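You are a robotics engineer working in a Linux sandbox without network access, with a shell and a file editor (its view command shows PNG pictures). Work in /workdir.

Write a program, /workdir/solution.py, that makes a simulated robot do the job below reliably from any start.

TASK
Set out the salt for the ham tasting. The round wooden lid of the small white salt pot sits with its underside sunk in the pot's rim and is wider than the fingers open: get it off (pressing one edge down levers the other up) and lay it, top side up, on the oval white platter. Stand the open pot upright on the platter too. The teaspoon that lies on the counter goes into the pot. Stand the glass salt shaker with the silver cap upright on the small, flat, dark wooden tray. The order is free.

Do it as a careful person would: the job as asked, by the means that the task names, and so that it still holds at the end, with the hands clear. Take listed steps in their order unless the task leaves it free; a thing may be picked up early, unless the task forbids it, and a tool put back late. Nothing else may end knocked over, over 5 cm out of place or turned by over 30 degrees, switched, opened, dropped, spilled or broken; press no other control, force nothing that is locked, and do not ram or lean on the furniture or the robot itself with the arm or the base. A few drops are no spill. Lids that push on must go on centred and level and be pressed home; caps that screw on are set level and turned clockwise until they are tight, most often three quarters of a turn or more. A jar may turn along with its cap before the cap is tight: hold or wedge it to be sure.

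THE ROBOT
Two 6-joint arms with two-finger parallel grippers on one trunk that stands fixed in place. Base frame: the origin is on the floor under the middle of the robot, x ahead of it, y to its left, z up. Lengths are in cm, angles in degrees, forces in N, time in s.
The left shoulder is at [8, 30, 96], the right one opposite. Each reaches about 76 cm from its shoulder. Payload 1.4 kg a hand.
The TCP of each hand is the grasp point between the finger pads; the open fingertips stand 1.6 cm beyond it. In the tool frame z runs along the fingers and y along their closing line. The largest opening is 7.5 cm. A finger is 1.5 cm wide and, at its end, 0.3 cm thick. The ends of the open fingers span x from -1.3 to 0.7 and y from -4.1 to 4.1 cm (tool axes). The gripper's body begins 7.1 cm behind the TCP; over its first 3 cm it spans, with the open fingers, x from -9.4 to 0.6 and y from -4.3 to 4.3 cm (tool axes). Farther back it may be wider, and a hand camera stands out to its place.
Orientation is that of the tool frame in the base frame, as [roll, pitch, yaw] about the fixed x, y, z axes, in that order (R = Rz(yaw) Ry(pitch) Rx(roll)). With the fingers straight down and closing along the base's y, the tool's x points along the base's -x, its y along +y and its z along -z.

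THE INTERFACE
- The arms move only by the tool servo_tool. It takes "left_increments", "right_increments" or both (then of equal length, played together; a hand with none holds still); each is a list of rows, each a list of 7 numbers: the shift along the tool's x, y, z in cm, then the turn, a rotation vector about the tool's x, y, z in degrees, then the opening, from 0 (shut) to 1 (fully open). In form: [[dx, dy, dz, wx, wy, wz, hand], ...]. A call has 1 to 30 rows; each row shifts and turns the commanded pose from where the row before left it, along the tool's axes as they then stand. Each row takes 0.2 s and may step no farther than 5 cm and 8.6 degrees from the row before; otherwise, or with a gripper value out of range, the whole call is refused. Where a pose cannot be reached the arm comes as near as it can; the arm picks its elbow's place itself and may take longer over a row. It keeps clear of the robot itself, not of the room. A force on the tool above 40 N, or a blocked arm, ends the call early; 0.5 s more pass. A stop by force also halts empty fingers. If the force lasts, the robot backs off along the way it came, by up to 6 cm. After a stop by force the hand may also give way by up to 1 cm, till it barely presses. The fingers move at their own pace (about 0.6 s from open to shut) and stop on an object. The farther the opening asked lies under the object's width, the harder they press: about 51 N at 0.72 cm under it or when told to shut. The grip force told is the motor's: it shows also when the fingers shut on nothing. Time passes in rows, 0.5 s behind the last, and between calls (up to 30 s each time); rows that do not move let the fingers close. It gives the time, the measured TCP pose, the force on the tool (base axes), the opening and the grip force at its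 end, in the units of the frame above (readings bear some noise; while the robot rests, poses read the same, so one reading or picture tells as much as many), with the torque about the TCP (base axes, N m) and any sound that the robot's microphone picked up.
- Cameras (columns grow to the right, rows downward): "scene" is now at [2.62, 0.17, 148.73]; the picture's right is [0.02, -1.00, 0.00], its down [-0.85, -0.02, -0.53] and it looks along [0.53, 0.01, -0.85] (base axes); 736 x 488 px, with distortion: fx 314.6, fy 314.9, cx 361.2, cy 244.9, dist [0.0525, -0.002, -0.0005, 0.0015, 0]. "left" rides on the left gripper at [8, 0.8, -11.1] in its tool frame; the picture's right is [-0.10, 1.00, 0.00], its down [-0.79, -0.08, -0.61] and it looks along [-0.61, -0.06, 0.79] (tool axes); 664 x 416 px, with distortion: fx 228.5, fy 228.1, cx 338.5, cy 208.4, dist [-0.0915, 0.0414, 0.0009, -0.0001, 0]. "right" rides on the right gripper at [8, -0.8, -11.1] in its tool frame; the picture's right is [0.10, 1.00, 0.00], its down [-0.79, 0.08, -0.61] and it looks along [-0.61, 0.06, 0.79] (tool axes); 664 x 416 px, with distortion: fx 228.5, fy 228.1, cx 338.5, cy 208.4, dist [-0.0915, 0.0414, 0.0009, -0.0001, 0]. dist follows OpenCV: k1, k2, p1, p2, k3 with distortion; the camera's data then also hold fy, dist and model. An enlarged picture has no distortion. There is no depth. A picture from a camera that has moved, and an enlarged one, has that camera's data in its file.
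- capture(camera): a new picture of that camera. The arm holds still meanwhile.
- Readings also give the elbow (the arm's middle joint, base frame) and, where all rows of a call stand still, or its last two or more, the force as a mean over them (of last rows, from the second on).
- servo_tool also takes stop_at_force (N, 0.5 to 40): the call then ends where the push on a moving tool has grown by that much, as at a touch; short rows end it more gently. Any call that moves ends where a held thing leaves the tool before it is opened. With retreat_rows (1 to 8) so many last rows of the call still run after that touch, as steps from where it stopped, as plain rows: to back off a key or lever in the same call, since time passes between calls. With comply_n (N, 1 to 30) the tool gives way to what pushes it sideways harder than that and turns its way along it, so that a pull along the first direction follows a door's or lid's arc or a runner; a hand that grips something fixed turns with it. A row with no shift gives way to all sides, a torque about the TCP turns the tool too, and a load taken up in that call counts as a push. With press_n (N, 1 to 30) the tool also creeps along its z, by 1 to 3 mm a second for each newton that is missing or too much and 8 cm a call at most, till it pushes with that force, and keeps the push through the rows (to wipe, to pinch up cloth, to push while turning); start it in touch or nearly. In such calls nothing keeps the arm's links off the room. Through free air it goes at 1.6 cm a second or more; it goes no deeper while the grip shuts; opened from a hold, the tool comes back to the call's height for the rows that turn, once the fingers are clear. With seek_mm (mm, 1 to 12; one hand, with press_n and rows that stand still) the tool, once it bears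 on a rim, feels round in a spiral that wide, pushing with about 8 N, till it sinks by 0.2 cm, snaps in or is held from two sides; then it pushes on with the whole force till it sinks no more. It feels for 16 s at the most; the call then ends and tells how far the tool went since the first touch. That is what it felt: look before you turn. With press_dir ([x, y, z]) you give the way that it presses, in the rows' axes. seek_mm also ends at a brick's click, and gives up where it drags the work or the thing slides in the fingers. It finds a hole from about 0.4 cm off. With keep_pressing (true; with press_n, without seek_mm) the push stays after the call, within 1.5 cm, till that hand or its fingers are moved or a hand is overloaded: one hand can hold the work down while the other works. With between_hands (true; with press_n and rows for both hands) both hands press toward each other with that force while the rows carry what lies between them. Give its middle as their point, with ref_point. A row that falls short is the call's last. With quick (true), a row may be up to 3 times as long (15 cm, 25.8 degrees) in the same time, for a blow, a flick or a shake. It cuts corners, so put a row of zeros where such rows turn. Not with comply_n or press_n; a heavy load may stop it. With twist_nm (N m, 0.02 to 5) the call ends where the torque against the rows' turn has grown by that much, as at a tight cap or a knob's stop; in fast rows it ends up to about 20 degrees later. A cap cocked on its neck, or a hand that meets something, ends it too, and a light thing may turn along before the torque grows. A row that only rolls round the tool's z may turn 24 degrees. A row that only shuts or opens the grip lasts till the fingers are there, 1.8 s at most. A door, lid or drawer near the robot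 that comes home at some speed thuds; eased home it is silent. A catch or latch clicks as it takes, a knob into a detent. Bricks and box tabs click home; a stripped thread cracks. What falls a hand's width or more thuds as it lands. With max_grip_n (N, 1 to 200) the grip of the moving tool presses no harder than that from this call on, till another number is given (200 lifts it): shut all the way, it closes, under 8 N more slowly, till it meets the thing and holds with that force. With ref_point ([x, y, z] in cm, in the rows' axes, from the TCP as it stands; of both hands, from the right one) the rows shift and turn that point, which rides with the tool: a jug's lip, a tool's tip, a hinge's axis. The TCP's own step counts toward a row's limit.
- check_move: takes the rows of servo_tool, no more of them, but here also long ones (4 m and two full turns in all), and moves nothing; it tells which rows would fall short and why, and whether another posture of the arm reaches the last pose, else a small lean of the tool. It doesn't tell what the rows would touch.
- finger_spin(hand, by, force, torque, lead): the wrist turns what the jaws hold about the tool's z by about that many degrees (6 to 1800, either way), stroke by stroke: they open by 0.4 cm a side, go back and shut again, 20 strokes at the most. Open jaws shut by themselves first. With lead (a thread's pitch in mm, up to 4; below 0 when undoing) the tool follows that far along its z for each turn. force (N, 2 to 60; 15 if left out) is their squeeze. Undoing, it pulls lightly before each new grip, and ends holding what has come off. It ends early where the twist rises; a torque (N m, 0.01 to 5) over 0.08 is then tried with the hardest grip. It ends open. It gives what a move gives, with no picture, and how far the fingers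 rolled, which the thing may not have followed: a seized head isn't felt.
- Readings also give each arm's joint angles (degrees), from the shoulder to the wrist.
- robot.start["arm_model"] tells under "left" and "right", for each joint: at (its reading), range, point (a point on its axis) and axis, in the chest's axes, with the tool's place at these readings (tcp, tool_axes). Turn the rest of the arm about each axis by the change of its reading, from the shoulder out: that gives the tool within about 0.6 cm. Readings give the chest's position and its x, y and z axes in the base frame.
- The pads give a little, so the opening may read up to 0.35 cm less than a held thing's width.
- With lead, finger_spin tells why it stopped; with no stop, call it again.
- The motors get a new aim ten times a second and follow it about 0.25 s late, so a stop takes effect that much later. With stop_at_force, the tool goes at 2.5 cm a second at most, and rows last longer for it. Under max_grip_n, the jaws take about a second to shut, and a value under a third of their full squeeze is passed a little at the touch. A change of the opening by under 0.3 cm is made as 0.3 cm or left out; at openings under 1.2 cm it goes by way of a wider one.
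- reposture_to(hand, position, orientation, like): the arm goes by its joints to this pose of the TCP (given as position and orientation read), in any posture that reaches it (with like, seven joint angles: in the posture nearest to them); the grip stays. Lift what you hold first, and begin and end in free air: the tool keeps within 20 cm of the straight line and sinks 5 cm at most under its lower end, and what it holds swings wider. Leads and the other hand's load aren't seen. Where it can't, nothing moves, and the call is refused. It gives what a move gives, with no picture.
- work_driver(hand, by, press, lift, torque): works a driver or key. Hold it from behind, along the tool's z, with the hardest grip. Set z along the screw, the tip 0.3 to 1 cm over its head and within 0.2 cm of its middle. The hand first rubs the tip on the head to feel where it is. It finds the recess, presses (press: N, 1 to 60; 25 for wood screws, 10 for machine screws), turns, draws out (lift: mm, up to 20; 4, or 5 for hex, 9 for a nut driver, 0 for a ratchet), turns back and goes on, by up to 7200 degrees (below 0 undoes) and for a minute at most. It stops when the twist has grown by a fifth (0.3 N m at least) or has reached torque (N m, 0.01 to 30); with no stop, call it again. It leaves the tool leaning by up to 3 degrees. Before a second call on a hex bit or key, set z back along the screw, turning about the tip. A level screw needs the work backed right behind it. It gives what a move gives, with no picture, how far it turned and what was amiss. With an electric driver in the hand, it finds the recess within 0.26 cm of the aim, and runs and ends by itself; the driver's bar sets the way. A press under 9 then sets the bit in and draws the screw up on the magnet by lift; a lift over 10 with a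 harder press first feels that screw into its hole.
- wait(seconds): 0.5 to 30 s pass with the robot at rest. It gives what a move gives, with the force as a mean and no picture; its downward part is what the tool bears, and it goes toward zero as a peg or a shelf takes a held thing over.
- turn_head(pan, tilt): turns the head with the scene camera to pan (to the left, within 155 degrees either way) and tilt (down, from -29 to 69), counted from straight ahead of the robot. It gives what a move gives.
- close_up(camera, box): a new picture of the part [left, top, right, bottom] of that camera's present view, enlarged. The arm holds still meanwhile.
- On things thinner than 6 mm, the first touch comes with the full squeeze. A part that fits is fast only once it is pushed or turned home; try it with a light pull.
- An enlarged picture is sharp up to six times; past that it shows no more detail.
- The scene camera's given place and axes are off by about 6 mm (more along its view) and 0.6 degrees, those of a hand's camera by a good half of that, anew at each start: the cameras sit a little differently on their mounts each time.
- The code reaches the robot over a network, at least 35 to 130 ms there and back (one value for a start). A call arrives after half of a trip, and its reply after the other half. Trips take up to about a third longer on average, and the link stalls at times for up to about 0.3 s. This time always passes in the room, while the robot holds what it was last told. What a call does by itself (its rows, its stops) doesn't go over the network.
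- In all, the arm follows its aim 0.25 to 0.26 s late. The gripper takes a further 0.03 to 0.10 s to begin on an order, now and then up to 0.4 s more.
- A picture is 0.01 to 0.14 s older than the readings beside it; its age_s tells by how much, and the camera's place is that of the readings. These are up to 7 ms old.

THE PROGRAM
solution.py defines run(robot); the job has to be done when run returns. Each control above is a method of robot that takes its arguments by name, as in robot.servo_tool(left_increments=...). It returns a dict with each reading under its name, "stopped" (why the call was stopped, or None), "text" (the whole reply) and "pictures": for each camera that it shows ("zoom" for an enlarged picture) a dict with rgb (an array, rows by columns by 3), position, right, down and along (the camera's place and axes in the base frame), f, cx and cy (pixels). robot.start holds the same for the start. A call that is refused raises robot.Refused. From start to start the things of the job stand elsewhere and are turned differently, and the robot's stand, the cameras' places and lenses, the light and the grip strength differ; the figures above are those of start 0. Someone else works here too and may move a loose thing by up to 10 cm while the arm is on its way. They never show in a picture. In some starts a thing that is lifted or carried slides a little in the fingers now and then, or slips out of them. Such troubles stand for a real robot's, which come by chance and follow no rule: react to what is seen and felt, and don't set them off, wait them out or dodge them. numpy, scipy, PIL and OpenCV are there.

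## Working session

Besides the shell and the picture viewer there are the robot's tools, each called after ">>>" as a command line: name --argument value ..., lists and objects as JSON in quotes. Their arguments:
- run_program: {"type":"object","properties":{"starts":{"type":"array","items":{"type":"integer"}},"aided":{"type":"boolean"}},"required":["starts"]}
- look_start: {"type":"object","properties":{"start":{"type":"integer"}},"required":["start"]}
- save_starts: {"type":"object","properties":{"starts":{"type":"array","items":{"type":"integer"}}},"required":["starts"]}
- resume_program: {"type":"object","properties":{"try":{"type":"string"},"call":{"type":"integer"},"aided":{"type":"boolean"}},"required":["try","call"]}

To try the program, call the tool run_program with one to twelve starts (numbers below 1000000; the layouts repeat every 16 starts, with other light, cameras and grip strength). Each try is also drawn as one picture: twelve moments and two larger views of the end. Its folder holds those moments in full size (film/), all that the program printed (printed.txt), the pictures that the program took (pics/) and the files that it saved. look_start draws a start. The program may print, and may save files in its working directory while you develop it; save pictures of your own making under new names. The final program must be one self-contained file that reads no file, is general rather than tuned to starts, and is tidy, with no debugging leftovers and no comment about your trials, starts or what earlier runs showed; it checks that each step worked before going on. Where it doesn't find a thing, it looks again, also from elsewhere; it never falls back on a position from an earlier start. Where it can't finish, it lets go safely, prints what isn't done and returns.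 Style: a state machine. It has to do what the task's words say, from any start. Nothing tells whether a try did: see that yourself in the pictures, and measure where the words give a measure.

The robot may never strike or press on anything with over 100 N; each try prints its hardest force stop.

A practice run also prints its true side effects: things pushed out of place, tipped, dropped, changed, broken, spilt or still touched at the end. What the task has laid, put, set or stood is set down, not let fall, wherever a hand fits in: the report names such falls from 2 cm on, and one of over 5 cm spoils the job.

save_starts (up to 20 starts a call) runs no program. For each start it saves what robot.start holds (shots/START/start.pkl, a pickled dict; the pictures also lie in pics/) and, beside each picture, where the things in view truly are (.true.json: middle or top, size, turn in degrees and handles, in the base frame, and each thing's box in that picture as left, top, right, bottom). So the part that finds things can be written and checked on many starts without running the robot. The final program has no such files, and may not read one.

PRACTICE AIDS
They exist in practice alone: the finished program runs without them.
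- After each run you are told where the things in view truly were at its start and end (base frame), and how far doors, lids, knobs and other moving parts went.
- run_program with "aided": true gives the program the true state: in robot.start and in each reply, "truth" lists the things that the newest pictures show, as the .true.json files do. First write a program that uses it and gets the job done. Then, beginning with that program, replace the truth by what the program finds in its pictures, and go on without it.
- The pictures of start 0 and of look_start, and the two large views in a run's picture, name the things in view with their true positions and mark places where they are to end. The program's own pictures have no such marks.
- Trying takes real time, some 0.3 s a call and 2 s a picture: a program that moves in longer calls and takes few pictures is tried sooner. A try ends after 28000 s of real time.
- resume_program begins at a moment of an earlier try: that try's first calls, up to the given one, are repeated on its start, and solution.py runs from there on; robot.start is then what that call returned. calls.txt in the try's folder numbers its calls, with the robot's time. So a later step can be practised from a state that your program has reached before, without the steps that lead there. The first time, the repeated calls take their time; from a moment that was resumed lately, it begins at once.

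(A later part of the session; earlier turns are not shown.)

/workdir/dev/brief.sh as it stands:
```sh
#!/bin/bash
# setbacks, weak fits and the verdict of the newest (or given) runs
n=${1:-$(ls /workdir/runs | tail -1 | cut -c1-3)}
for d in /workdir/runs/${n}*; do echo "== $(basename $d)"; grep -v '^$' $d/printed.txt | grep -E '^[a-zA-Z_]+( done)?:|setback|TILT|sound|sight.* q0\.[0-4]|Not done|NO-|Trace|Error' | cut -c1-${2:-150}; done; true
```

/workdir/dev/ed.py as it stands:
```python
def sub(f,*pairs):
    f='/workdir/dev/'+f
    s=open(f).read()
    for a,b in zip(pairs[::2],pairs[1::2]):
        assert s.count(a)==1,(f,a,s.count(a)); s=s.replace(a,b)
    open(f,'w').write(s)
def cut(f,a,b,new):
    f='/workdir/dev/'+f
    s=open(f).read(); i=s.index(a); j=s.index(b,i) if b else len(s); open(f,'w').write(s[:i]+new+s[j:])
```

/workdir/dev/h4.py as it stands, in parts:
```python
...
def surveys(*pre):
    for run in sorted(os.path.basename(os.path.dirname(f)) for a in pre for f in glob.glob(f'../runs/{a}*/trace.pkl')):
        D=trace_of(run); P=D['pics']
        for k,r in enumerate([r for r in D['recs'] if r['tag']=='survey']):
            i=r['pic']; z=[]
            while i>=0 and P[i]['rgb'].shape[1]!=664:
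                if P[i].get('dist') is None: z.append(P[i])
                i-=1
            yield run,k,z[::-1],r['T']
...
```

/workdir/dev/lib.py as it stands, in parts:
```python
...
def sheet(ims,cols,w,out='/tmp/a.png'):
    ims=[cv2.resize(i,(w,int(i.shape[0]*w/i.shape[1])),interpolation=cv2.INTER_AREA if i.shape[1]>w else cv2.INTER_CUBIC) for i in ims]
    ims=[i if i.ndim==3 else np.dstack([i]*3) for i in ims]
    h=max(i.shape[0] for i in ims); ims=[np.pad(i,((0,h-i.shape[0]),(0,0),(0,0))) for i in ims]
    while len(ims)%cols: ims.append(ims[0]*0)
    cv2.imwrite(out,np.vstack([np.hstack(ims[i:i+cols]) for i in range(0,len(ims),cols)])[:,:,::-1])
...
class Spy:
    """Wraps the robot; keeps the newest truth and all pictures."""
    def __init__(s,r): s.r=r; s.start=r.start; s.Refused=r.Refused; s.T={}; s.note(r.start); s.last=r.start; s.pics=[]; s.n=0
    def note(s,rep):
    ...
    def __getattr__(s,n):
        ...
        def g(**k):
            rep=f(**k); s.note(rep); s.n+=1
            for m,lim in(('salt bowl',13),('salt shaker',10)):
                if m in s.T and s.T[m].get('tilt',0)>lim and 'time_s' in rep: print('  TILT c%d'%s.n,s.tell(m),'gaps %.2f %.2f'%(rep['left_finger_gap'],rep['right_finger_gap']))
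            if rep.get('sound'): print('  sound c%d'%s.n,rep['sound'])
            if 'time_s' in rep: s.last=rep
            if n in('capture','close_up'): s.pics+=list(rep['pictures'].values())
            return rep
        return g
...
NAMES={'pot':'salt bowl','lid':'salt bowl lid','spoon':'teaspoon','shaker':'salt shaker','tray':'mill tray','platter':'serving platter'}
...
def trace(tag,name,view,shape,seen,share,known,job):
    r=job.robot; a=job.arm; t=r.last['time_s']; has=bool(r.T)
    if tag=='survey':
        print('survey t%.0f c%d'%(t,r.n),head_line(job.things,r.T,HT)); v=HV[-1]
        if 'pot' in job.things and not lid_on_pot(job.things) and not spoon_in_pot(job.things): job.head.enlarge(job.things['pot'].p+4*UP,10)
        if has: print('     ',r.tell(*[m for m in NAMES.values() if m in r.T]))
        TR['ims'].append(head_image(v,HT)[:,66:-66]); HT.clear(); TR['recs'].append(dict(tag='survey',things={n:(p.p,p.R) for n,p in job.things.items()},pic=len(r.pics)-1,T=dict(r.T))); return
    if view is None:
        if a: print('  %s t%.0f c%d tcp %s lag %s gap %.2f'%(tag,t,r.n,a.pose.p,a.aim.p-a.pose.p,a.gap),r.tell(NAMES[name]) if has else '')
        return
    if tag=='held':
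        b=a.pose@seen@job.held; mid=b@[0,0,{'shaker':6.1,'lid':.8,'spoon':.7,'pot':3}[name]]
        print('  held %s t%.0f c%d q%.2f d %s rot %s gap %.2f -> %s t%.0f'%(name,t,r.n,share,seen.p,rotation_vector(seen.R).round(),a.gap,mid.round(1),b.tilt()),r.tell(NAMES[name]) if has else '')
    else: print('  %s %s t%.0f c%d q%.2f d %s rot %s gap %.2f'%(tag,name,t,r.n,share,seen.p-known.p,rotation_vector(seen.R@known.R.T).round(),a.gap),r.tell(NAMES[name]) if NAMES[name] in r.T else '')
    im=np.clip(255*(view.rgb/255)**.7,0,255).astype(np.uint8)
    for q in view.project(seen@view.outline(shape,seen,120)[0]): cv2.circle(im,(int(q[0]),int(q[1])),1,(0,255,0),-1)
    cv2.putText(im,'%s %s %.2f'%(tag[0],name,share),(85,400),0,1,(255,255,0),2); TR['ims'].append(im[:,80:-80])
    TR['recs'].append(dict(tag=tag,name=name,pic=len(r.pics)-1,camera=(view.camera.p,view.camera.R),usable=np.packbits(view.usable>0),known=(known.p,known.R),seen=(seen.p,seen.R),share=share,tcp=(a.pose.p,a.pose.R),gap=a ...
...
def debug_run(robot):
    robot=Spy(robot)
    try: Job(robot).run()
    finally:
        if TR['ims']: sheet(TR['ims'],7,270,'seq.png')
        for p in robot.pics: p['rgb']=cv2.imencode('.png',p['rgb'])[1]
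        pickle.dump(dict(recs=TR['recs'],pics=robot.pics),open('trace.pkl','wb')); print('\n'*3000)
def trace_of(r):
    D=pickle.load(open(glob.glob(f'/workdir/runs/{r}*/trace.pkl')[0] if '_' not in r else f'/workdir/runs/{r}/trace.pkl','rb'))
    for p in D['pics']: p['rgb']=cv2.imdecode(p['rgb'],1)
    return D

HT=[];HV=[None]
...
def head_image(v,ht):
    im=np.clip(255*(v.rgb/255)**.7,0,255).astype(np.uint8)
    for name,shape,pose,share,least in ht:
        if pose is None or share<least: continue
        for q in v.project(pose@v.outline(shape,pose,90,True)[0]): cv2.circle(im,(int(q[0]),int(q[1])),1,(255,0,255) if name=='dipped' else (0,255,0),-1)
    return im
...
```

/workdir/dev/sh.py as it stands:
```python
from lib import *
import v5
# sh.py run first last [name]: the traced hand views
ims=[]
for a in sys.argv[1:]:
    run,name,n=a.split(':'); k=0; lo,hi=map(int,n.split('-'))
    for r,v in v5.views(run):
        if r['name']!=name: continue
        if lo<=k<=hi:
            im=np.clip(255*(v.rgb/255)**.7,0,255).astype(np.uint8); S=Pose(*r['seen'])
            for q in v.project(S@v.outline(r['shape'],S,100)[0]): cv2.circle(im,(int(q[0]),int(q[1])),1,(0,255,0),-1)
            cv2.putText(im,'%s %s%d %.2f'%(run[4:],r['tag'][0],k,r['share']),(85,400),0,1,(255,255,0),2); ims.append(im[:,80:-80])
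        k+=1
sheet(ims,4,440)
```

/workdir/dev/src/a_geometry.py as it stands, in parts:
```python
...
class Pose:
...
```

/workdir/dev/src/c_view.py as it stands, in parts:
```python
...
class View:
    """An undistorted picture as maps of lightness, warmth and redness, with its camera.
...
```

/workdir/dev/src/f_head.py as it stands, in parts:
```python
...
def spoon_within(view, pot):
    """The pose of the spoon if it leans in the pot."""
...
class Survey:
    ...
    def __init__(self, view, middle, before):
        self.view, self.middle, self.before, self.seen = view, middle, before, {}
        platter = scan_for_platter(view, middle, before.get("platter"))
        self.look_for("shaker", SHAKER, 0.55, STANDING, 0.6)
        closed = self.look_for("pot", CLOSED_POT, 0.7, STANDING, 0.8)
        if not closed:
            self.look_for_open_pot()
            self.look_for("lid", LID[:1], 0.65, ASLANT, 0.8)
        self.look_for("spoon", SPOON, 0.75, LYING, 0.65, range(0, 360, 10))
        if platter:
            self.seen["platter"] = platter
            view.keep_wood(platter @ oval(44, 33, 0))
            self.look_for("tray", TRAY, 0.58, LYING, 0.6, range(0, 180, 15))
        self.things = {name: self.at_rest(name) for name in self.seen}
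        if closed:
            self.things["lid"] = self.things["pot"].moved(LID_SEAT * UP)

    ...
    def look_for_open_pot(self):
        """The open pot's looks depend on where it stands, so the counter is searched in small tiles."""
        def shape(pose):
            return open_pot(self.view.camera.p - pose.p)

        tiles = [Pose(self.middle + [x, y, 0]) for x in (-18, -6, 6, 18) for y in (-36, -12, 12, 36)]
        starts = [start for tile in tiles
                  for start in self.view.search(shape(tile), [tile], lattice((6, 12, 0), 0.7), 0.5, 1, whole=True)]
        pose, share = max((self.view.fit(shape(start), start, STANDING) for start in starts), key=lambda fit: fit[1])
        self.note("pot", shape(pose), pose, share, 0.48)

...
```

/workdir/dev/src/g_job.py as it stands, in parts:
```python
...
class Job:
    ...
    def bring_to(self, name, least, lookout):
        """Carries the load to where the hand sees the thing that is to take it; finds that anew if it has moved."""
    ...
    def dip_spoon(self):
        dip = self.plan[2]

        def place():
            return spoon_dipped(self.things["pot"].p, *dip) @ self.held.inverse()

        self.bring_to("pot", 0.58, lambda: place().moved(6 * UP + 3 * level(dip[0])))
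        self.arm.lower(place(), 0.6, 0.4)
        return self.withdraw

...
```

```bash
cd /workdir/dev; sed -n '/t154/,/t242/p' ../runs/020_start41/printed.txt | grep -v '^$' | cut -c1-160; python sh.py 020_start41:pot:2-3 020_start41:spoon:3-6; cat v5.py | head -20
```

```text
survey t154 c79 plat 0.53 shak 0.75 pot 0.79 dipp 0.57- lid 0.69 spoo 0.86 tray 0.89 | err 1.0 1.4 2.0 1.7 0.6/-1 0.9
      bowl [41.1 16.2 93. ] t0 |  lid [59.7 -8.1 91.7] t3 | poon [ 39.8 -17.9  90.7] t18 | aker [ 59.7 -33.3  97. ] t0 | tray [ 58.9 -33.   90.4] t0 | tter [59.
  sight spoon t168 c81 q0.83 d [-0.17  0.57 -1.03] rot [-0. -2.  0.] gap 3.04 poon [ 39.8 -17.9  90.7] t18
  sight spoon t172 c84 q0.76 d [ 0.15 -0.05  0.23] rot [-0. -1.  0.] gap 3.04 poon [ 39.8 -17.9  90.7] t18
  held spoon t187 c97 q0.69 d [-0.25  0.02  0.02] rot [-0. -1. -1.] gap 0.54 -> [ 40.7 -18.   92.9] t1 poon [ 39.7 -17.6  92.7] t18
  held spoon t194 c100 q0.73 d [-0.02  0.04  0.11] rot [-0. -0.  0.] gap 0.54 -> [ 41.8  16.6 101.8] t37 poon [ 40.8  16.3 101.1] t41
  sight pot t194 c100 q0.54 d [-0.66 -1.02  0.85] rot [ 0.  1. -0.] gap 0.54 bowl [41.1 16.2 93. ] t0
  held spoon t217 c105 q0.72 d [0.01 0.04 0.15] rot [-0. -0. -0.] gap 0.54 -> [ 41.9  16.8 102.3] t38 poon [ 40.8  16.3 101.6] t42
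  sight pot t217 c105 q0.78 d [-0.71 -1.1   0.86] rot [-0.  2. -0.] gap 0.54 bowl [41.1 16.2 93. ] t0
survey t242 c120 plat 0.50 shak 0.46- pot 0.81 dipp 0.61 lid 0.70 spoo 0.68- tray 0.47- plat 0.53 shak 0.75 pot 0.81 dipp 0.78 lid 0.70 spoo 0.52- tray 0.88 | e
from lib import *
def views(run):
    D=trace_of(run)
    for r in D['recs']:
        if r['tag']=='survey': continue
        v=View(D['pics'][r['pic']]); v.camera=Pose(*r['camera']); v.usable=np.unpackbits(r['usable'])[:v.usable.size].reshape(v.usable.shape).astype(np.float32)
        v.usable[[0,1,-2,-1]]=v.usable[:,[0,1,-2,-1]]=0
        yield r,v
if __name__=='__main__':
  ims=[]
  for run in ('018_start32','018_start33'):
    for r,v in views(run):
        K=Pose(*r['known'])
        if r['name']=='platter':
            p,s=v.find(PLATTER,[K],[2.8]*3,LOOSELY); print(run,'platter %.2f'%s,p.p-K.p,rotation_vector(p.R@K.R.T)); ims.append(draw(v,[(PLATTER,p,(0,255,0))],size=400))
        if r['tag']=='held' and r['name']=='pot':
            sh=r['shape']; a,s=v.fit(sh,ORIGIN,SNUGLY); b,s2=v.find(sh,[Pose([0,0,0],rotation(t)) for t in lattice((5,15,5),5)],(.9,0,.9),SNUGLY,4,.3)
            H=Pose(*r['tcp']); print(run,'pot %.2f %.2f'%(s,s2),b.p,rotation_vector(b.R),'tilt %.0f %.0f'%((H@a@Pose(*r['held'])).tilt(),(H@b@Pose(*r['held'])).tilt()),r['T']['salt bowl']['tilt']); ims.append(draw(v,[(sh,b,(0,255,0))],size=400))
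  sheet(ims,5,360)
```

View /tmp/a.png

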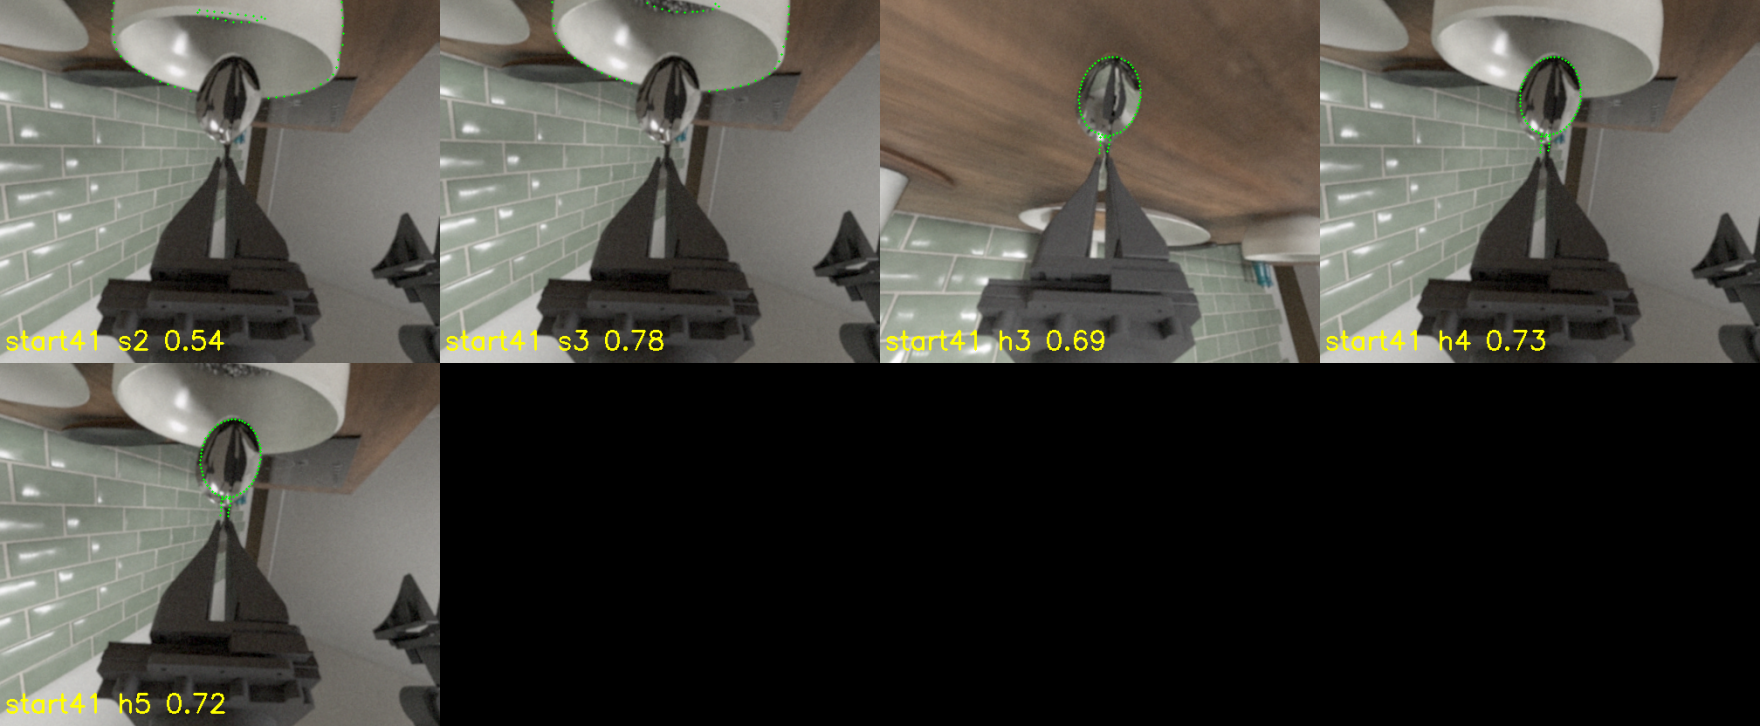

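```bash
cd /workdir/dev; python - <<'E'
from ed import *
sub('src/f_head.py','CLOSED_POT, 0.7,','CLOSED_POT, 0.65,','share, 0.48)','share, 0.55)','SPOON, 0.75,','SPOON, 0.7,')
sub('src/g_job.py','self.bring_to("pot", 0.58','self.bring_to("pot", 0.52')
E
```

```text
(no output)
```

>>> run_program --starts '[41,43,44,45,46,47]' --aided true

```text
start 41: the program ran to its end; ended at 272 s after 155 calls; force stops 0; side effects: none; picture: runs/021_start41/film.png
truly, at the start (base frame, cm): salt bowl lid middle [40.0, 16.1, 96.4], turned -90.0 degrees; serving platter middle [59.5, -0.9, 91.4], turned -90.0 degrees; teaspoon middle [37.1, -11.3, 90.7], turned -157.0 degrees; salt bowl middle [40.0, 16.1, 93.0], turned -90.0 degrees; salt shaker middle [41.2, -20.1, 96.1], turned -15.0 degrees; mill tray middle [58.9, -33.0, 90.4], turned 52.0 degrees; hob four zone key middle [35.8, 53.8, 90.6], slid to -0.0 (shut 0.0, open 0.2); hob three zone key middle [35.8, 57.8, 90.6], slid to -0.0 (shut 0.0, open 0.2); salt shaker cap middle [41.2, -20.1, 102.6], turned -15.0 degrees; hob two zone key middle [35.8, 61.8, 90.6], slid to -0.0 (shut 0.0, open 0.2); hob one zone key middle [35.8, 65.8, 90.6], slid to -0.0 (shut 0.0, open 0.2); spoon rest middle [71.3, 28.5, 91.0], turned -90.0 degrees
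truly, at the end (base frame, cm): salt bowl lid middle [59.9, -8.8, 91.8], turned -100.0 degrees; serving platter middle [59.5, -0.9, 91.4], turned -90.0 degrees; teaspoon middle [61.0, 4.2, 95.4], turned -171.0 degrees; salt bowl middle [58.6, 3.9, 93.6], turned -114.0 degrees; salt shaker middle [59.6, -33.2, 97.0], turned -38.0 degrees; mill tray middle [58.9, -33.0, 90.4], turned 52.0 degrees; salt shaker cap middle [59.6, -33.2, 103.5], turned -38.0 degrees
truly, parts that move: hob four zone key slides from 0 (shut) to 2 (open) mm: -0 at the start, -0 to -0 on the way, -0 at the end; hob three zone key slides from 0 (shut) to 2 (open) mm: -0 at the start, -0 to -0 on the way, -0 at the end; hob two zone key slides from 0 (shut) to 2 (open) mm: -0 at the start, -0 to -0 on the way, -0 at the end; hob one zone key slides from 0 (shut) to 2 (open) mm: -0 at the start, -0 to -0 on the way, -0 at the end; hob plus key slides from 0 (shut) to 2 (open) mm: -0 at the start, -0 to -0 on the way, -0 at the end; hob minus key slides from 0 (shut) to 2 (open) mm: -0 at the start, -0 to -0 on the way, -0 at the end; hob power key slides from 0 (shut) to 2 (open) mm: -0 at the start, -0 to -0 on the way, -0 at the end; linen top drawer slides from 0 (shut) to 410 (open) mm: 0 at the start, 0 to 0 on the way, 0 at the end

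start 43: the program ran to its end; ended at 266 s after 165 calls; force stops 0; side effects: none; picture: runs/021_start43/film.png
truly, at the start (base frame, cm): salt bowl lid middle [50.0, -0.5, 96.4], turned -90.0 degrees; serving platter middle [69.5, -17.5, 91.4], turned -90.0 degrees; teaspoon middle [43.3, -16.5, 90.7], turned 78.0 degrees; salt bowl middle [50.0, -0.5, 93.0], turned -90.0 degrees; salt shaker middle [47.0, -29.9, 96.1], turned -91.0 degrees; mill tray middle [58.0, -40.5, 90.4], turned 0.0 degrees; salt shaker cap middle [47.0, -29.9, 102.6], turned -91.0 degrees; hob four zone key middle [45.8, 53.8, 90.6], slid to -0.0 (shut 0.0, open 0.2); hob three zone key middle [45.8, 57.8, 90.6], slid to -0.0 (shut 0.0, open 0.2); linen top drawer middle [56.9, -8.5, 58.0], slid to 0.0 (shut 0.0, open 41.0)
truly, at the end (base frame, cm): salt bowl lid middle [70.5, -10.3, 91.7], turned -106.0 degrees; serving platter middle [69.5, -17.5, 91.4], turned -90.0 degrees; teaspoon middle [70.6, -25.3, 95.6], turned 131.0 degrees; salt bowl middle [68.3, -23.1, 93.6], turned -84.0 degrees; salt shaker middle [58.4, -40.5, 97.0], turned -102.0 degrees; mill tray middle [58.0, -40.5, 90.4], turned 0.0 degrees; hob four zone key middle [45.8, 53.8, 90.6], slid to -0.0 (shut 0.0, open 0.2); hob three zone key middle [45.8, 57.8, 90.6], slid to -0.0 (shut 0.0, open 0.2); hob two zone key middle [45.8, 61.8, 90.6], slid to -0.0 (shut 0.0, open 0.2); hob one zone key middle [45.8, 65.8, 90.6], slid to -0.0 (shut 0.0, open 0.2); salt shaker cap middle [58.4, -40.6, 103.5], turned -102.0 degrees; hob plus key middle [45.8, 71.8, 90.6], slid to -0.0 (shut 0.0, open 0.2)
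truly, parts that move: hob four zone key slides from 0 (shut) to 2 (open) mm: -0 at the start, -0 to -0 on the way, -0 at the end; hob three zone key slides from 0 (shut) to 2 (open) mm: -0 at the start, -0 to -0 on the way, -0 at the end; linen top drawer slides from 0 (shut) to 410 (open) mm: 0 at the start, 0 to 0 on the way, 0 at the end; hob two zone key slides from 0 (shut) to 2 (open) mm: -0 at the start, -0 to -0 on the way, -0 at the end; hob one zone key slides from 0 (shut) to 2 (open) mm: -0 at the start, -0 to -0 on the way, -0 at the end; hob plus key slides from 0 (shut) to 2 (open) mm: -0 at the start, -0 to -0 on the way, -0 at the end; hob minus key slides from 0 (shut) to 2 (open) mm: -0 at the start, -0 to -0 on the way, -0 at the end; tap lever turns from 0 (shut) to 60 (open) degrees: 0 at the start, 0 to 0 on the way, 0 at the end

start 44: the program ran to its end; ended at 347 s after 205 calls; force stops 0; side effects: none; picture: runs/021_start44/film.png
truly, at the start (base frame, cm): salt bowl lid middle [50.0, 28.2, 96.4], turned -90.0 degrees; serving platter middle [69.5, 11.2, 91.4], turned -90.0 degrees; teaspoon middle [45.8, 11.1, 90.7], turned 64.0 degrees; salt bowl middle [50.0, 28.2, 93.0], turned -90.0 degrees; salt shaker middle [43.6, -14.0, 96.1], turned -13.0 degrees; mill tray middle [63.5, -15.2, 90.4], turned -15.0 degrees; salt shaker cap middle [43.6, -14.0, 102.6], turned -13.0 degrees
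truly, at the end (base frame, cm): salt bowl lid middle [69.1, 3.7, 91.7], turned -109.0 degrees; serving platter middle [69.5, 11.2, 91.4], turned -90.0 degrees; teaspoon middle [69.3, 12.9, 95.7], turned 109.0 degrees; salt bowl middle [68.5, 16.4, 93.6], turned -78.0 degrees; salt shaker middle [64.0, -15.2, 97.0], turned -21.0 degrees; mill tray middle [63.5, -15.2, 90.4], turned -15.0 degrees
truly, parts that move: hob four zone key slides from 0 (shut) to 2 (open) mm: -0 at the start, -0 to -0 on the way, -0 at the end; hob three zone key slides from 0 (shut) to 2 (open) mm: -0 at the start, -0 to -0 on the way, -0 at the end; hob two zone key slides from 0 (shut) to 2 (open) mm: -0 at the start, -0 to -0 on the way, -0 at the end; hob one zone key slides from 0 (shut) to 2 (open) mm: -0 at the start, -0 to -0 on the way, -0 at the end; linen top drawer slides from 0 (shut) to 410 (open) mm: 0 at the start, 0 to 0 on the way, 0 at the end

start 45: the program ran to its end; ended at 334 s after 206 calls; force stops 0; side effects: none; picture: runs/021_start45/film.png
truly, at the start (base frame, cm): salt bowl lid middle [50.0, 9.9, 96.4], turned -90.0 degrees; serving platter middle [69.5, -7.1, 91.4], turned -90.0 degrees; teaspoon middle [45.4, -2.8, 90.7], turned -21.0 degrees; salt bowl middle [50.0, 9.9, 93.0], turned -90.0 degrees; salt shaker middle [43.1, -12.7, 96.1], turned -23.0 degrees; mill tray middle [46.8, -25.9, 90.4], turned 98.0 degrees; salt shaker cap middle [43.1, -12.7, 102.6], turned -23.0 degrees
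truly, at the end (base frame, cm): salt bowl lid middle [70.7, 0.6, 91.8], turned -109.0 degrees; serving platter middle [69.5, -7.1, 91.4], turned -90.0 degrees; teaspoon middle [73.4, -10.5, 95.5], turned -161.0 degrees; salt bowl middle [69.8, -11.9, 93.6], turned -91.0 degrees; salt shaker middle [47.1, -25.7, 97.0], turned -41.0 degrees; mill tray middle [46.8, -25.9, 90.4], turned 98.0 degrees; salt shaker cap middle [47.1, -25.7, 103.5], turned -41.0 degrees
truly, parts that move: hob one zone key slides from 0 (shut) to 2 (open) mm: -0 at the start, -0 to -0 on the way, -0 at the end; hob four zone key slides from 0 (shut) to 2 (open) mm: -0 at the start, -0 to -0 on the way, -0 at the end; hob three zone key slides from 0 (shut) to 2 (open) mm: -0 at the start, -0 to -0 on the way, -0 at the end; hob two zone key slides from 0 (shut) to 2 (open) mm: -0 at the start, -0 to -0 on the way, -0 at the end; linen top drawer slides from 0 (shut) to 410 (open) mm: 0 at the start, 0 to 0 on the way, 0 at the end

start 46: the program ran to its end; ended at 291 s after 177 calls; force stops 0; side effects: none; picture: runs/021_start46/film.png
truly, at the start (base frame, cm): salt bowl lid middle [50.0, -1.0, 96.4], turned -90.0 degrees; serving platter middle [69.5, -18.0, 91.4], turned -90.0 degrees; teaspoon middle [47.5, -18.0, 90.7], turned 78.0 degrees; salt bowl middle [50.0, -1.0, 93.0], turned -90.0 degrees; salt shaker middle [42.9, -31.4, 96.1], turned 7.0 degrees; mill tray middle [45.3, -47.4, 90.4], turned 61.0 degrees; hob four zone key middle [45.8, 33.8, 90.6], slid to -0.0 (shut 0.0, open 0.2); hob one zone key middle [45.8, 45.8, 90.6], slid to -0.0 (shut 0.0, open 0.2); hob plus key middle [45.8, 51.8, 90.6], slid to -0.0 (shut 0.0, open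 0.2); hob minus key middle [45.8, 55.8, 90.6], slid to -0.0 (shut 0.0, open 0.2); hob top drawer middle [59.3, 47.0, 71.1], slid to 0.0 (shut 0.0, open 41.0); linen top drawer middle [56.9, -28.5, 58.0], slid to 0.0 (shut 0.0, open 41.0)
truly, at the end (base frame, cm): salt bowl lid middle [71.2, -10.7, 91.8], turned -100.0 degrees; serving platter middle [69.5, -18.0, 91.4], turned -90.0 degrees; teaspoon middle [71.1, -23.0, 95.5], turned -168.0 degrees; salt bowl middle [68.6, -23.4, 93.6], turned -96.0 degrees; salt shaker middle [45.5, -47.5, 97.0], turned -15.0 degrees; mill tray middle [45.3, -47.4, 90.4], turned 61.0 degrees; salt shaker cap middle [45.5, -47.5, 103.5], turned -15.0 degrees; hob one zone key middle [45.8, 45.8, 90.6], slid to -0.0 (shut 0.0, open 0.2); hob plus key middle [45.8, 51.8, 90.6], slid to -0.0 (shut 0.0, open 0.2); hob two zone key middle [45.8, 41.8, 90.6], slid to -0.0 (shut 0.0, open 0.2); hob minus key middle [45.8, 55.8, 90.6], slid to -0.0 (shut 0.0, open 0.2); hob three zone key middle [45.8, 37.8, 90.6], slid to -0.0 (shut 0.0, open 0.2); hob power key middle [45.8, 59.8, 90.6], slid to -0.0 (shut 0.0, open 0.2); hob four zone key middle [45.8, 33.8, 90.6], slid to -0.0 (shut 0.0, open 0.2)
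truly, parts that move: hob four zone key slides from 0 (shut) to 2 (open) mm: -0 at the start, -0 to -0 on the way, -0 at the end; hob one zone key slides from 0 (shut) to 2 (open) mm: -0 at the start, -0 to -0 on the way, -0 at the end; hob plus key slides from 0 (shut) to 2 (open) mm: -0 at the start, -0 to -0 on the way, -0 at the end; hob minus key slides from 0 (shut) to 2 (open) mm: -0 at the start, -0 to -0 on the way, -0 at the end; hob top drawer slides from 0 (shut) to 410 (open) mm: 0 at the start, 0 to 0 on the way, 0 at the end; linen top drawer slides from 0 (shut) to 410 (open) mm: 0 at the start, 0 to 0 on the way, 0 at the end; hob two zone key slides from 0 (shut) to 2 (open) mm: -0 at the start, -0 to -0 on the way, -0 at the end; hob three zone key slides from 0 (shut) to 2 (open) mm: -0 at the start, -0 to -0 on the way, -0 at the end

start 47: the program ran to its end; ended at 265 s after 161 calls; force stops 0; side effects: none; picture: runs/021_start47/film.png
truly, at the start (base frame, cm): salt bowl lid middle [50.0, 32.7, 96.4], turned -90.0 degrees; serving platter middle [69.5, 15.7, 91.4], turned -90.0 degrees; teaspoon middle [48.9, 15.5, 90.7], turned 64.0 degrees; salt bowl middle [50.0, 32.7, 93.0], turned -90.0 degrees; salt shaker middle [47.1, -1.6, 96.1], turned 76.0 degrees; mill tray middle [58.0, -7.3, 90.4], turned 0.0 degrees; hob four zone key middle [45.8, 83.8, 90.6], slid to -0.0 (shut 0.0, open 0.2); hob three zone key middle [45.8, 87.8, 90.6], slid to -0.0 (shut 0.0, open 0.2); salt shaker cap middle [47.1, -1.6, 102.6], turned 76.0 degrees; hob two zone key middle [45.8, 91.8, 90.6], slid to -0.0 (shut 0.0, open 0.2); hob one zone key middle [45.8, 95.8, 90.6], slid to -0.0 (shut 0.0, open 0.2); sink cupboard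 door middle [41.3, -39.0, 46.4], turned to 0.0 degrees (shut 0.0, open 100.0)
truly, at the end (base frame, cm): salt bowl lid middle [68.9, 8.9, 91.6], turned -108.0 degrees; serving platter middle [69.5, 15.7, 91.4], turned -90.0 degrees; teaspoon middle [69.4, 19.1, 95.4], turned 116.0 degrees; salt bowl middle [68.5, 21.6, 93.6], turned -92.0 degrees; salt shaker middle [58.4, -6.6, 97.0], turned 66.0 degrees; mill tray middle [58.0, -7.3, 90.4], turned 0.0 degrees
truly, parts that move: hob four zone key slides from 0 (shut) to 2 (open) mm: -0 at the start, -0 to -0 on the way, -0 at the end; hob three zone key slides from 0 (shut) to 2 (open) mm: -0 at the start, -0 to -0 on the way, -0 at the end; hob two zone key slides from 0 (shut) to 2 (open) mm: -0 at the start, -0 to -0 on the way, -0 at the end; hob one zone key slides from 0 (shut) to 2 (open) mm: -0 at the start, -0 to -0 on the way, -0 at the end; sink cupboard door turns from 0 (shut) to 100 (open) degrees: 0 at the start, 0 to 0 on the way, 0 at the end; linen top drawer slides from 0 (shut) to 410 (open) mm: 0 at the start, 0 to 0 on the way, 0 at the end
```

```bash
cd /workdir/dev; ./brief.sh; grep -ho 'dipp [0-9.-]*' ../runs/021*/printed.txt | tr '\n' ' '
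```

```text
== 021_start41
== 021_start43
== 021_start44
take_spoon: the spoon is not in the fingers
  setback t166 c101 tcp [45.61  9.67 92.19] lag [-0.26  0.12 -0.28] gap 0.00 poon [44.6  5.6 90.8] t22
survey t340 c204 plat 1.00 shak 0.94 pot 0.39- pot 0.84 lid 1.00 spoo 0.48- tray 0.75 dipp 0.49- plat 1.00 shak 0.21- pot 0.38- pot 0.82 lid 1.00 spoo
Not done: the spoon is not in the pot
== 021_start45
dip_spoon: the left arm stopped: stopped in row 5 (left hand): the held thing left the tool; the commanded pose is now the measured one
  setback t169 c111 tcp [43.62 -2.65 96.  ] lag [0. 0. 0.] gap 0.00 poon [44.6 -2.1 90.7] t13
== 021_start46
survey t284 c176 plat 0.99 shak 0.95 pot 0.45- pot 0.79 lid 1.00 spoo 0.51- tray 0.82 dipp 0.36- plat 0.99 shak 0.21- pot 0.38- pot 0.77 lid 1.00 spoo
Not done: the spoon is not in the pot
== 021_start47
withdraw: the left arm stopped: left hand out of reach, approached as far as the arm can
  setback t250 c157 tcp [68.73 27.86 95.  ] lag [0. 0. 0.] gap 3.58 bowl [68.5 21.6 93.6] t0
dipp 0.79 dipp 0.69 dipp 0.73 dipp 0.65 dipp 0.75 dipp 0.49- dipp 0.42- dipp 0.47- dipp 0.80 dipp 0.63 dipp 0.71 dipp 0.36- dipp 0.42- dipp 0.46- dipp 0.72 dipp 0.71 
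```

```bash
cd /workdir/dev; tail -12 ../runs/021_start47/calls.txt; grep -v '^$' ../runs/021_start47/printed.txt | tail -9 | cut -c1-200; ls ../runs/021_start47; cat > h6.py <<'E'
from lib import *
import os
def pots(*pre):
    for run in sorted(os.path.basename(os.path.dirname(f)) for a in pre for f in glob.glob(f'../runs/{a}*/trace.pkl')):
        D=trace_of(run); P=D['pics']
        for r in [r for r in D['recs'] if r['tag']=='survey']:
            p=P[r['pic']]
            if p['f']>1300 and 'pot' in r['things']: yield run,p,Pose(*r['things']['pot']),r['T']['teaspoon']['centre'][2]>93
if __name__=='__main__':
    ims=[]
    for run,p,pot,has in pots('021'):
        HT.clear(); v=View(p,100); spoon_within(v,pot); _,sh,pose,s,_=HT[-1]
        im=head_image(v,[('dipped',sh,pose,1,0)])[:,110:-110].copy(); cv2.putText(im,'%s %s %.2f'%(run[-2:],has,s),(10,40),0,1.2,(255,255,0),2); ims.append(im)
    sheet(ims,7,280)
E
python h6.py
```

```text
150 240.9 s servo_tool
151 241.7 s servo_tool
152 242.9 s servo_tool
153 244.1 s servo_tool
154 245.3 s servo_tool
155 246.5 s servo_tool
156 247.7 s servo_tool
157 249.5 s servo_tool
158 256.2 s servo_tool
159 256.9 s servo_tool
160 257.0 s close_up
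161 265.0 s close_up
  sight pot t207 c123 q0.82 d [-0.05 -0.01 -0.02] rot [ 0. -0. -0.] gap 3.56 bowl [50.6 32.6 93. ] t0
  held pot t221 c135 q0.98 d [-0.08  0.04  0.24] rot [-2. -2.  1.] gap 0.89 -> [50.8 33.6 95.1] t3 bowl [50.9 33.  95.1] t3
  held pot t228 c141 q0.70 d [-0.12 -0.11 -0.03] rot [-1.  1.  0.] gap 0.88 -> [60.1 24.6 97.6] t4 bowl [60.2 24.  97.5] t4
  sight platter t228 c141 q0.93 d [ 0.63 -0.21  0.32] rot [-1. -2.  0.] gap 0.88 tter [69.5 15.7 91.4] t0
withdraw: the left arm stopped: left hand out of reach, approached as far as the arm can
  setback t250 c157 tcp [68.73 27.86 95.  ] lag [0. 0. 0.] gap 3.58 bowl [68.5 21.6 93.6] t0
survey t257 c161 plat 0.99 shak 0.95 pot 0.37- pot 0.82 lid 1.00 spoo 0.44- tray 0.84 dipp 0.71 | err 1.4 1.5 1.7 1.3 4.6/-78 1.2
      bowl [68.5 21.6 93.6] t0 |  lid [68.9  8.9 91.6] t3 | poon [69.4 19.1 95.4] t31 | aker [58.4 -6.6 97. ] t0 | tray [58.  -7.3 90.4] t0 | tter [69.5 15.7 91.4] t0
The salt is set out.
calls.txt
film
film.png
pics
printed.txt
seq.png
solution.py
trace.pkl
```

View /tmp/a.png

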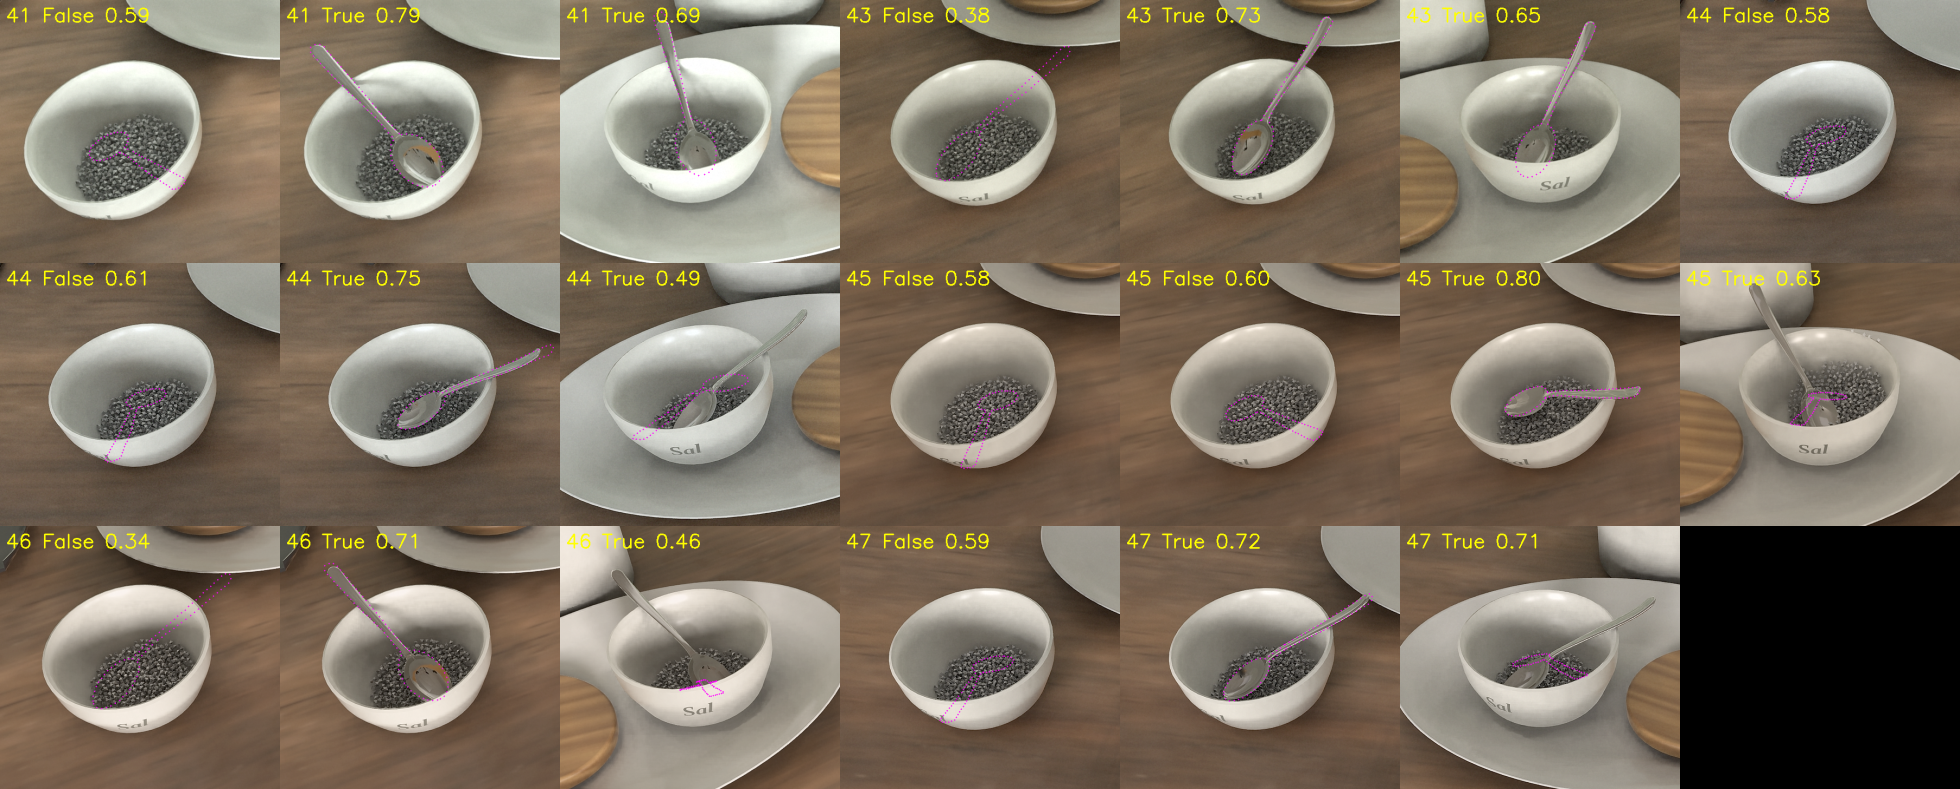

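```bash
cd /workdir/dev; python - <<'E'
from ed import *
sub('lib.py',"s.pics=[]; s.n=0","s.pics=[]; s.n=0; s.calls=[]",
"            if 'time_s' in rep: s.last=rep\n","            if 'time_s' in rep: s.last=rep\n            s.calls.append((n,k,{a:b for a,b in rep.items() if a not in('pictures','truth')},{m:s.T.get(m) for m in NAMES.values()}))\n",
"pics=robot.pics),open","pics=robot.pics,calls=robot.calls),open")
E
grep -v '^$' ../runs/021_start45/printed.txt | tail -18 | cut -c1-200; tail -42 ../runs/021_start45/calls.txt | tr '\n' ';' | sed 's/ s servo_tool//g'; python - <<'E'
from lib import *
D=trace_of('021_start45'); R=[r for r in D['recs'] if r.get('name')=='pot' ][-3:]
ims=[np.clip(255*(D['pics'][r['pic']]['rgb']/255)**.7,0,255).astype(np.uint8) for r in R]+[D['pics'][-1]['rgb']]
sheet(ims,2,800)
E
```

```text
  setback t169 c111 tcp [43.62 -2.65 96.  ] lag [0. 0. 0.] gap 0.00 poon [44.6 -2.1 90.7] t13
survey t181 c116 plat 1.00 shak 0.89 pot 0.38- pot 0.85 lid 1.00 spoo 0.89 tray 0.90 | err 0.4 0.4 0.2 0.4 0.6/2 0.5
      bowl [51.  10.9 93. ] t0 |  lid [70.7  0.6 91.8] t4 | poon [44.6 -2.1 90.7] t13 | aker [ 47.1 -25.7  97. ] t0 | tray [ 46.8 -25.9  90.4] t0 | tter [69.5 -7.1 91.4] t0
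  sight spoon t196 c120 q0.94 d [ 0.12  1.56 -0.64] rot [ 4.  1. -2.] gap 3.00 poon [44.6 -2.1 90.7] t13
  sight spoon t199 c123 q0.91 d [0.23 0.22 0.13] rot [ 0. -0.  0.] gap 3.00 poon [44.6 -2.1 90.7] t13
  held spoon t216 c139 q1.00 d [-0.04 -0.06 -0.02] rot [ 1. -1.  1.] gap 0.56 -> [44.6 -2.7 92.6] t0 poon [44.4 -2.  92.5] t14
  held spoon t225 c143 q0.79 d [-0.08 -0.04  1.01] rot [-5. 10. -0.] gap 0.56 -> [ 51.    9.8 101. ] t50 poon [ 51.2  11.4 102. ] t54
  sight pot t225 c143 q0.80 d [-0.4  -0.54  0.57] rot [-1.  1. -0.] gap 0.56 bowl [51.  10.9 93. ] t0
survey t245 c157 plat 1.00 shak 0.92 pot 0.38- pot 0.82 lid 1.00 spoo 0.43- tray 0.92 dipp 0.80 | err 0.4 0.4 0.2 0.4 0.9/-1 0.5
      bowl [51.  10.9 93. ] t0 |  lid [70.7  0.6 91.8] t4 | poon [49.8  8.7 94.9] t29 | aker [ 47.1 -25.7  97. ] t0 | tray [ 46.8 -25.9  90.4] t0 | tter [69.5 -7.1 91.4] t0
  sight pot t262 c160 q0.96 d [0.25 1.01 0.45] rot [ 1. -1.  1.] gap 3.60 bowl [51.  10.9 93. ] t0
  sight pot t265 c164 q0.97 d [ 0.11 -0.11  0.1 ] rot [ 0.  0. -0.] gap 3.60 bowl [51.  10.9 93. ] t0
  held pot t279 c177 q0.83 d [-0.15  0.21  0.09] rot [-1.  0.  1.] gap 0.92 -> [50.8 10.7 95. ] t3 bowl [50.7 11.3 94.9] t2
  held pot t295 c185 q0.49 d [ 1.11 -0.09  0.91] rot [-4.  6.  5.] gap 0.40 -> [ 61. -17.  96.] t11 bowl [ 61.9 -15.9  95.8] t0
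  sight platter t295 c185 q1.00 d [-0.27 -0.17 -0.06] rot [-1. -1.  0.] gap 0.40 tter [69.5 -7.1 91.4] t0
survey t328 c206 plat 0.99 shak 0.90 pot 0.48- pot 0.68 lid 1.00 spoo 0.35- tray 0.91 dipp 0.63 | err 0.3 0.4 0.2 0.4 6.9/139 0.3
      bowl [ 69.8 -11.9  93.6] t0 |  lid [70.7  0.6 91.8] t4 | poon [ 73.4 -10.5  95.5] t39 | aker [ 47.1 -25.7  97. ] t0 | tray [ 46.8 -25.9  90.4] t0 | tter [69.5 -7.1 91.4] t0
The salt is set out.
165 267.3;166 268.1;167 268.8;168 270.2;169 270.9;170 271.7;171 272.4;172 274.0;173 274.8;174 276.9;175 278.1;176 279.0;177 279.1 s capture;178 283.1;179 283.8;180 290.4;181 293.0;182 293.7;183 294.5;184 295.2;185 295.3 s capture;186 299.4;187 300.2;188 303.6;189 304.5;190 305.4;191 306.4;192 307.6;193 308.5;194 309.2;195 310.0;196 311.1;197 311.9;198 313.1;199 314.2;200 315.4;201 316.5;202 319.0;203 321.4;204 327.9;205 327.9 s close_up;206 334.0 s close_up;
```

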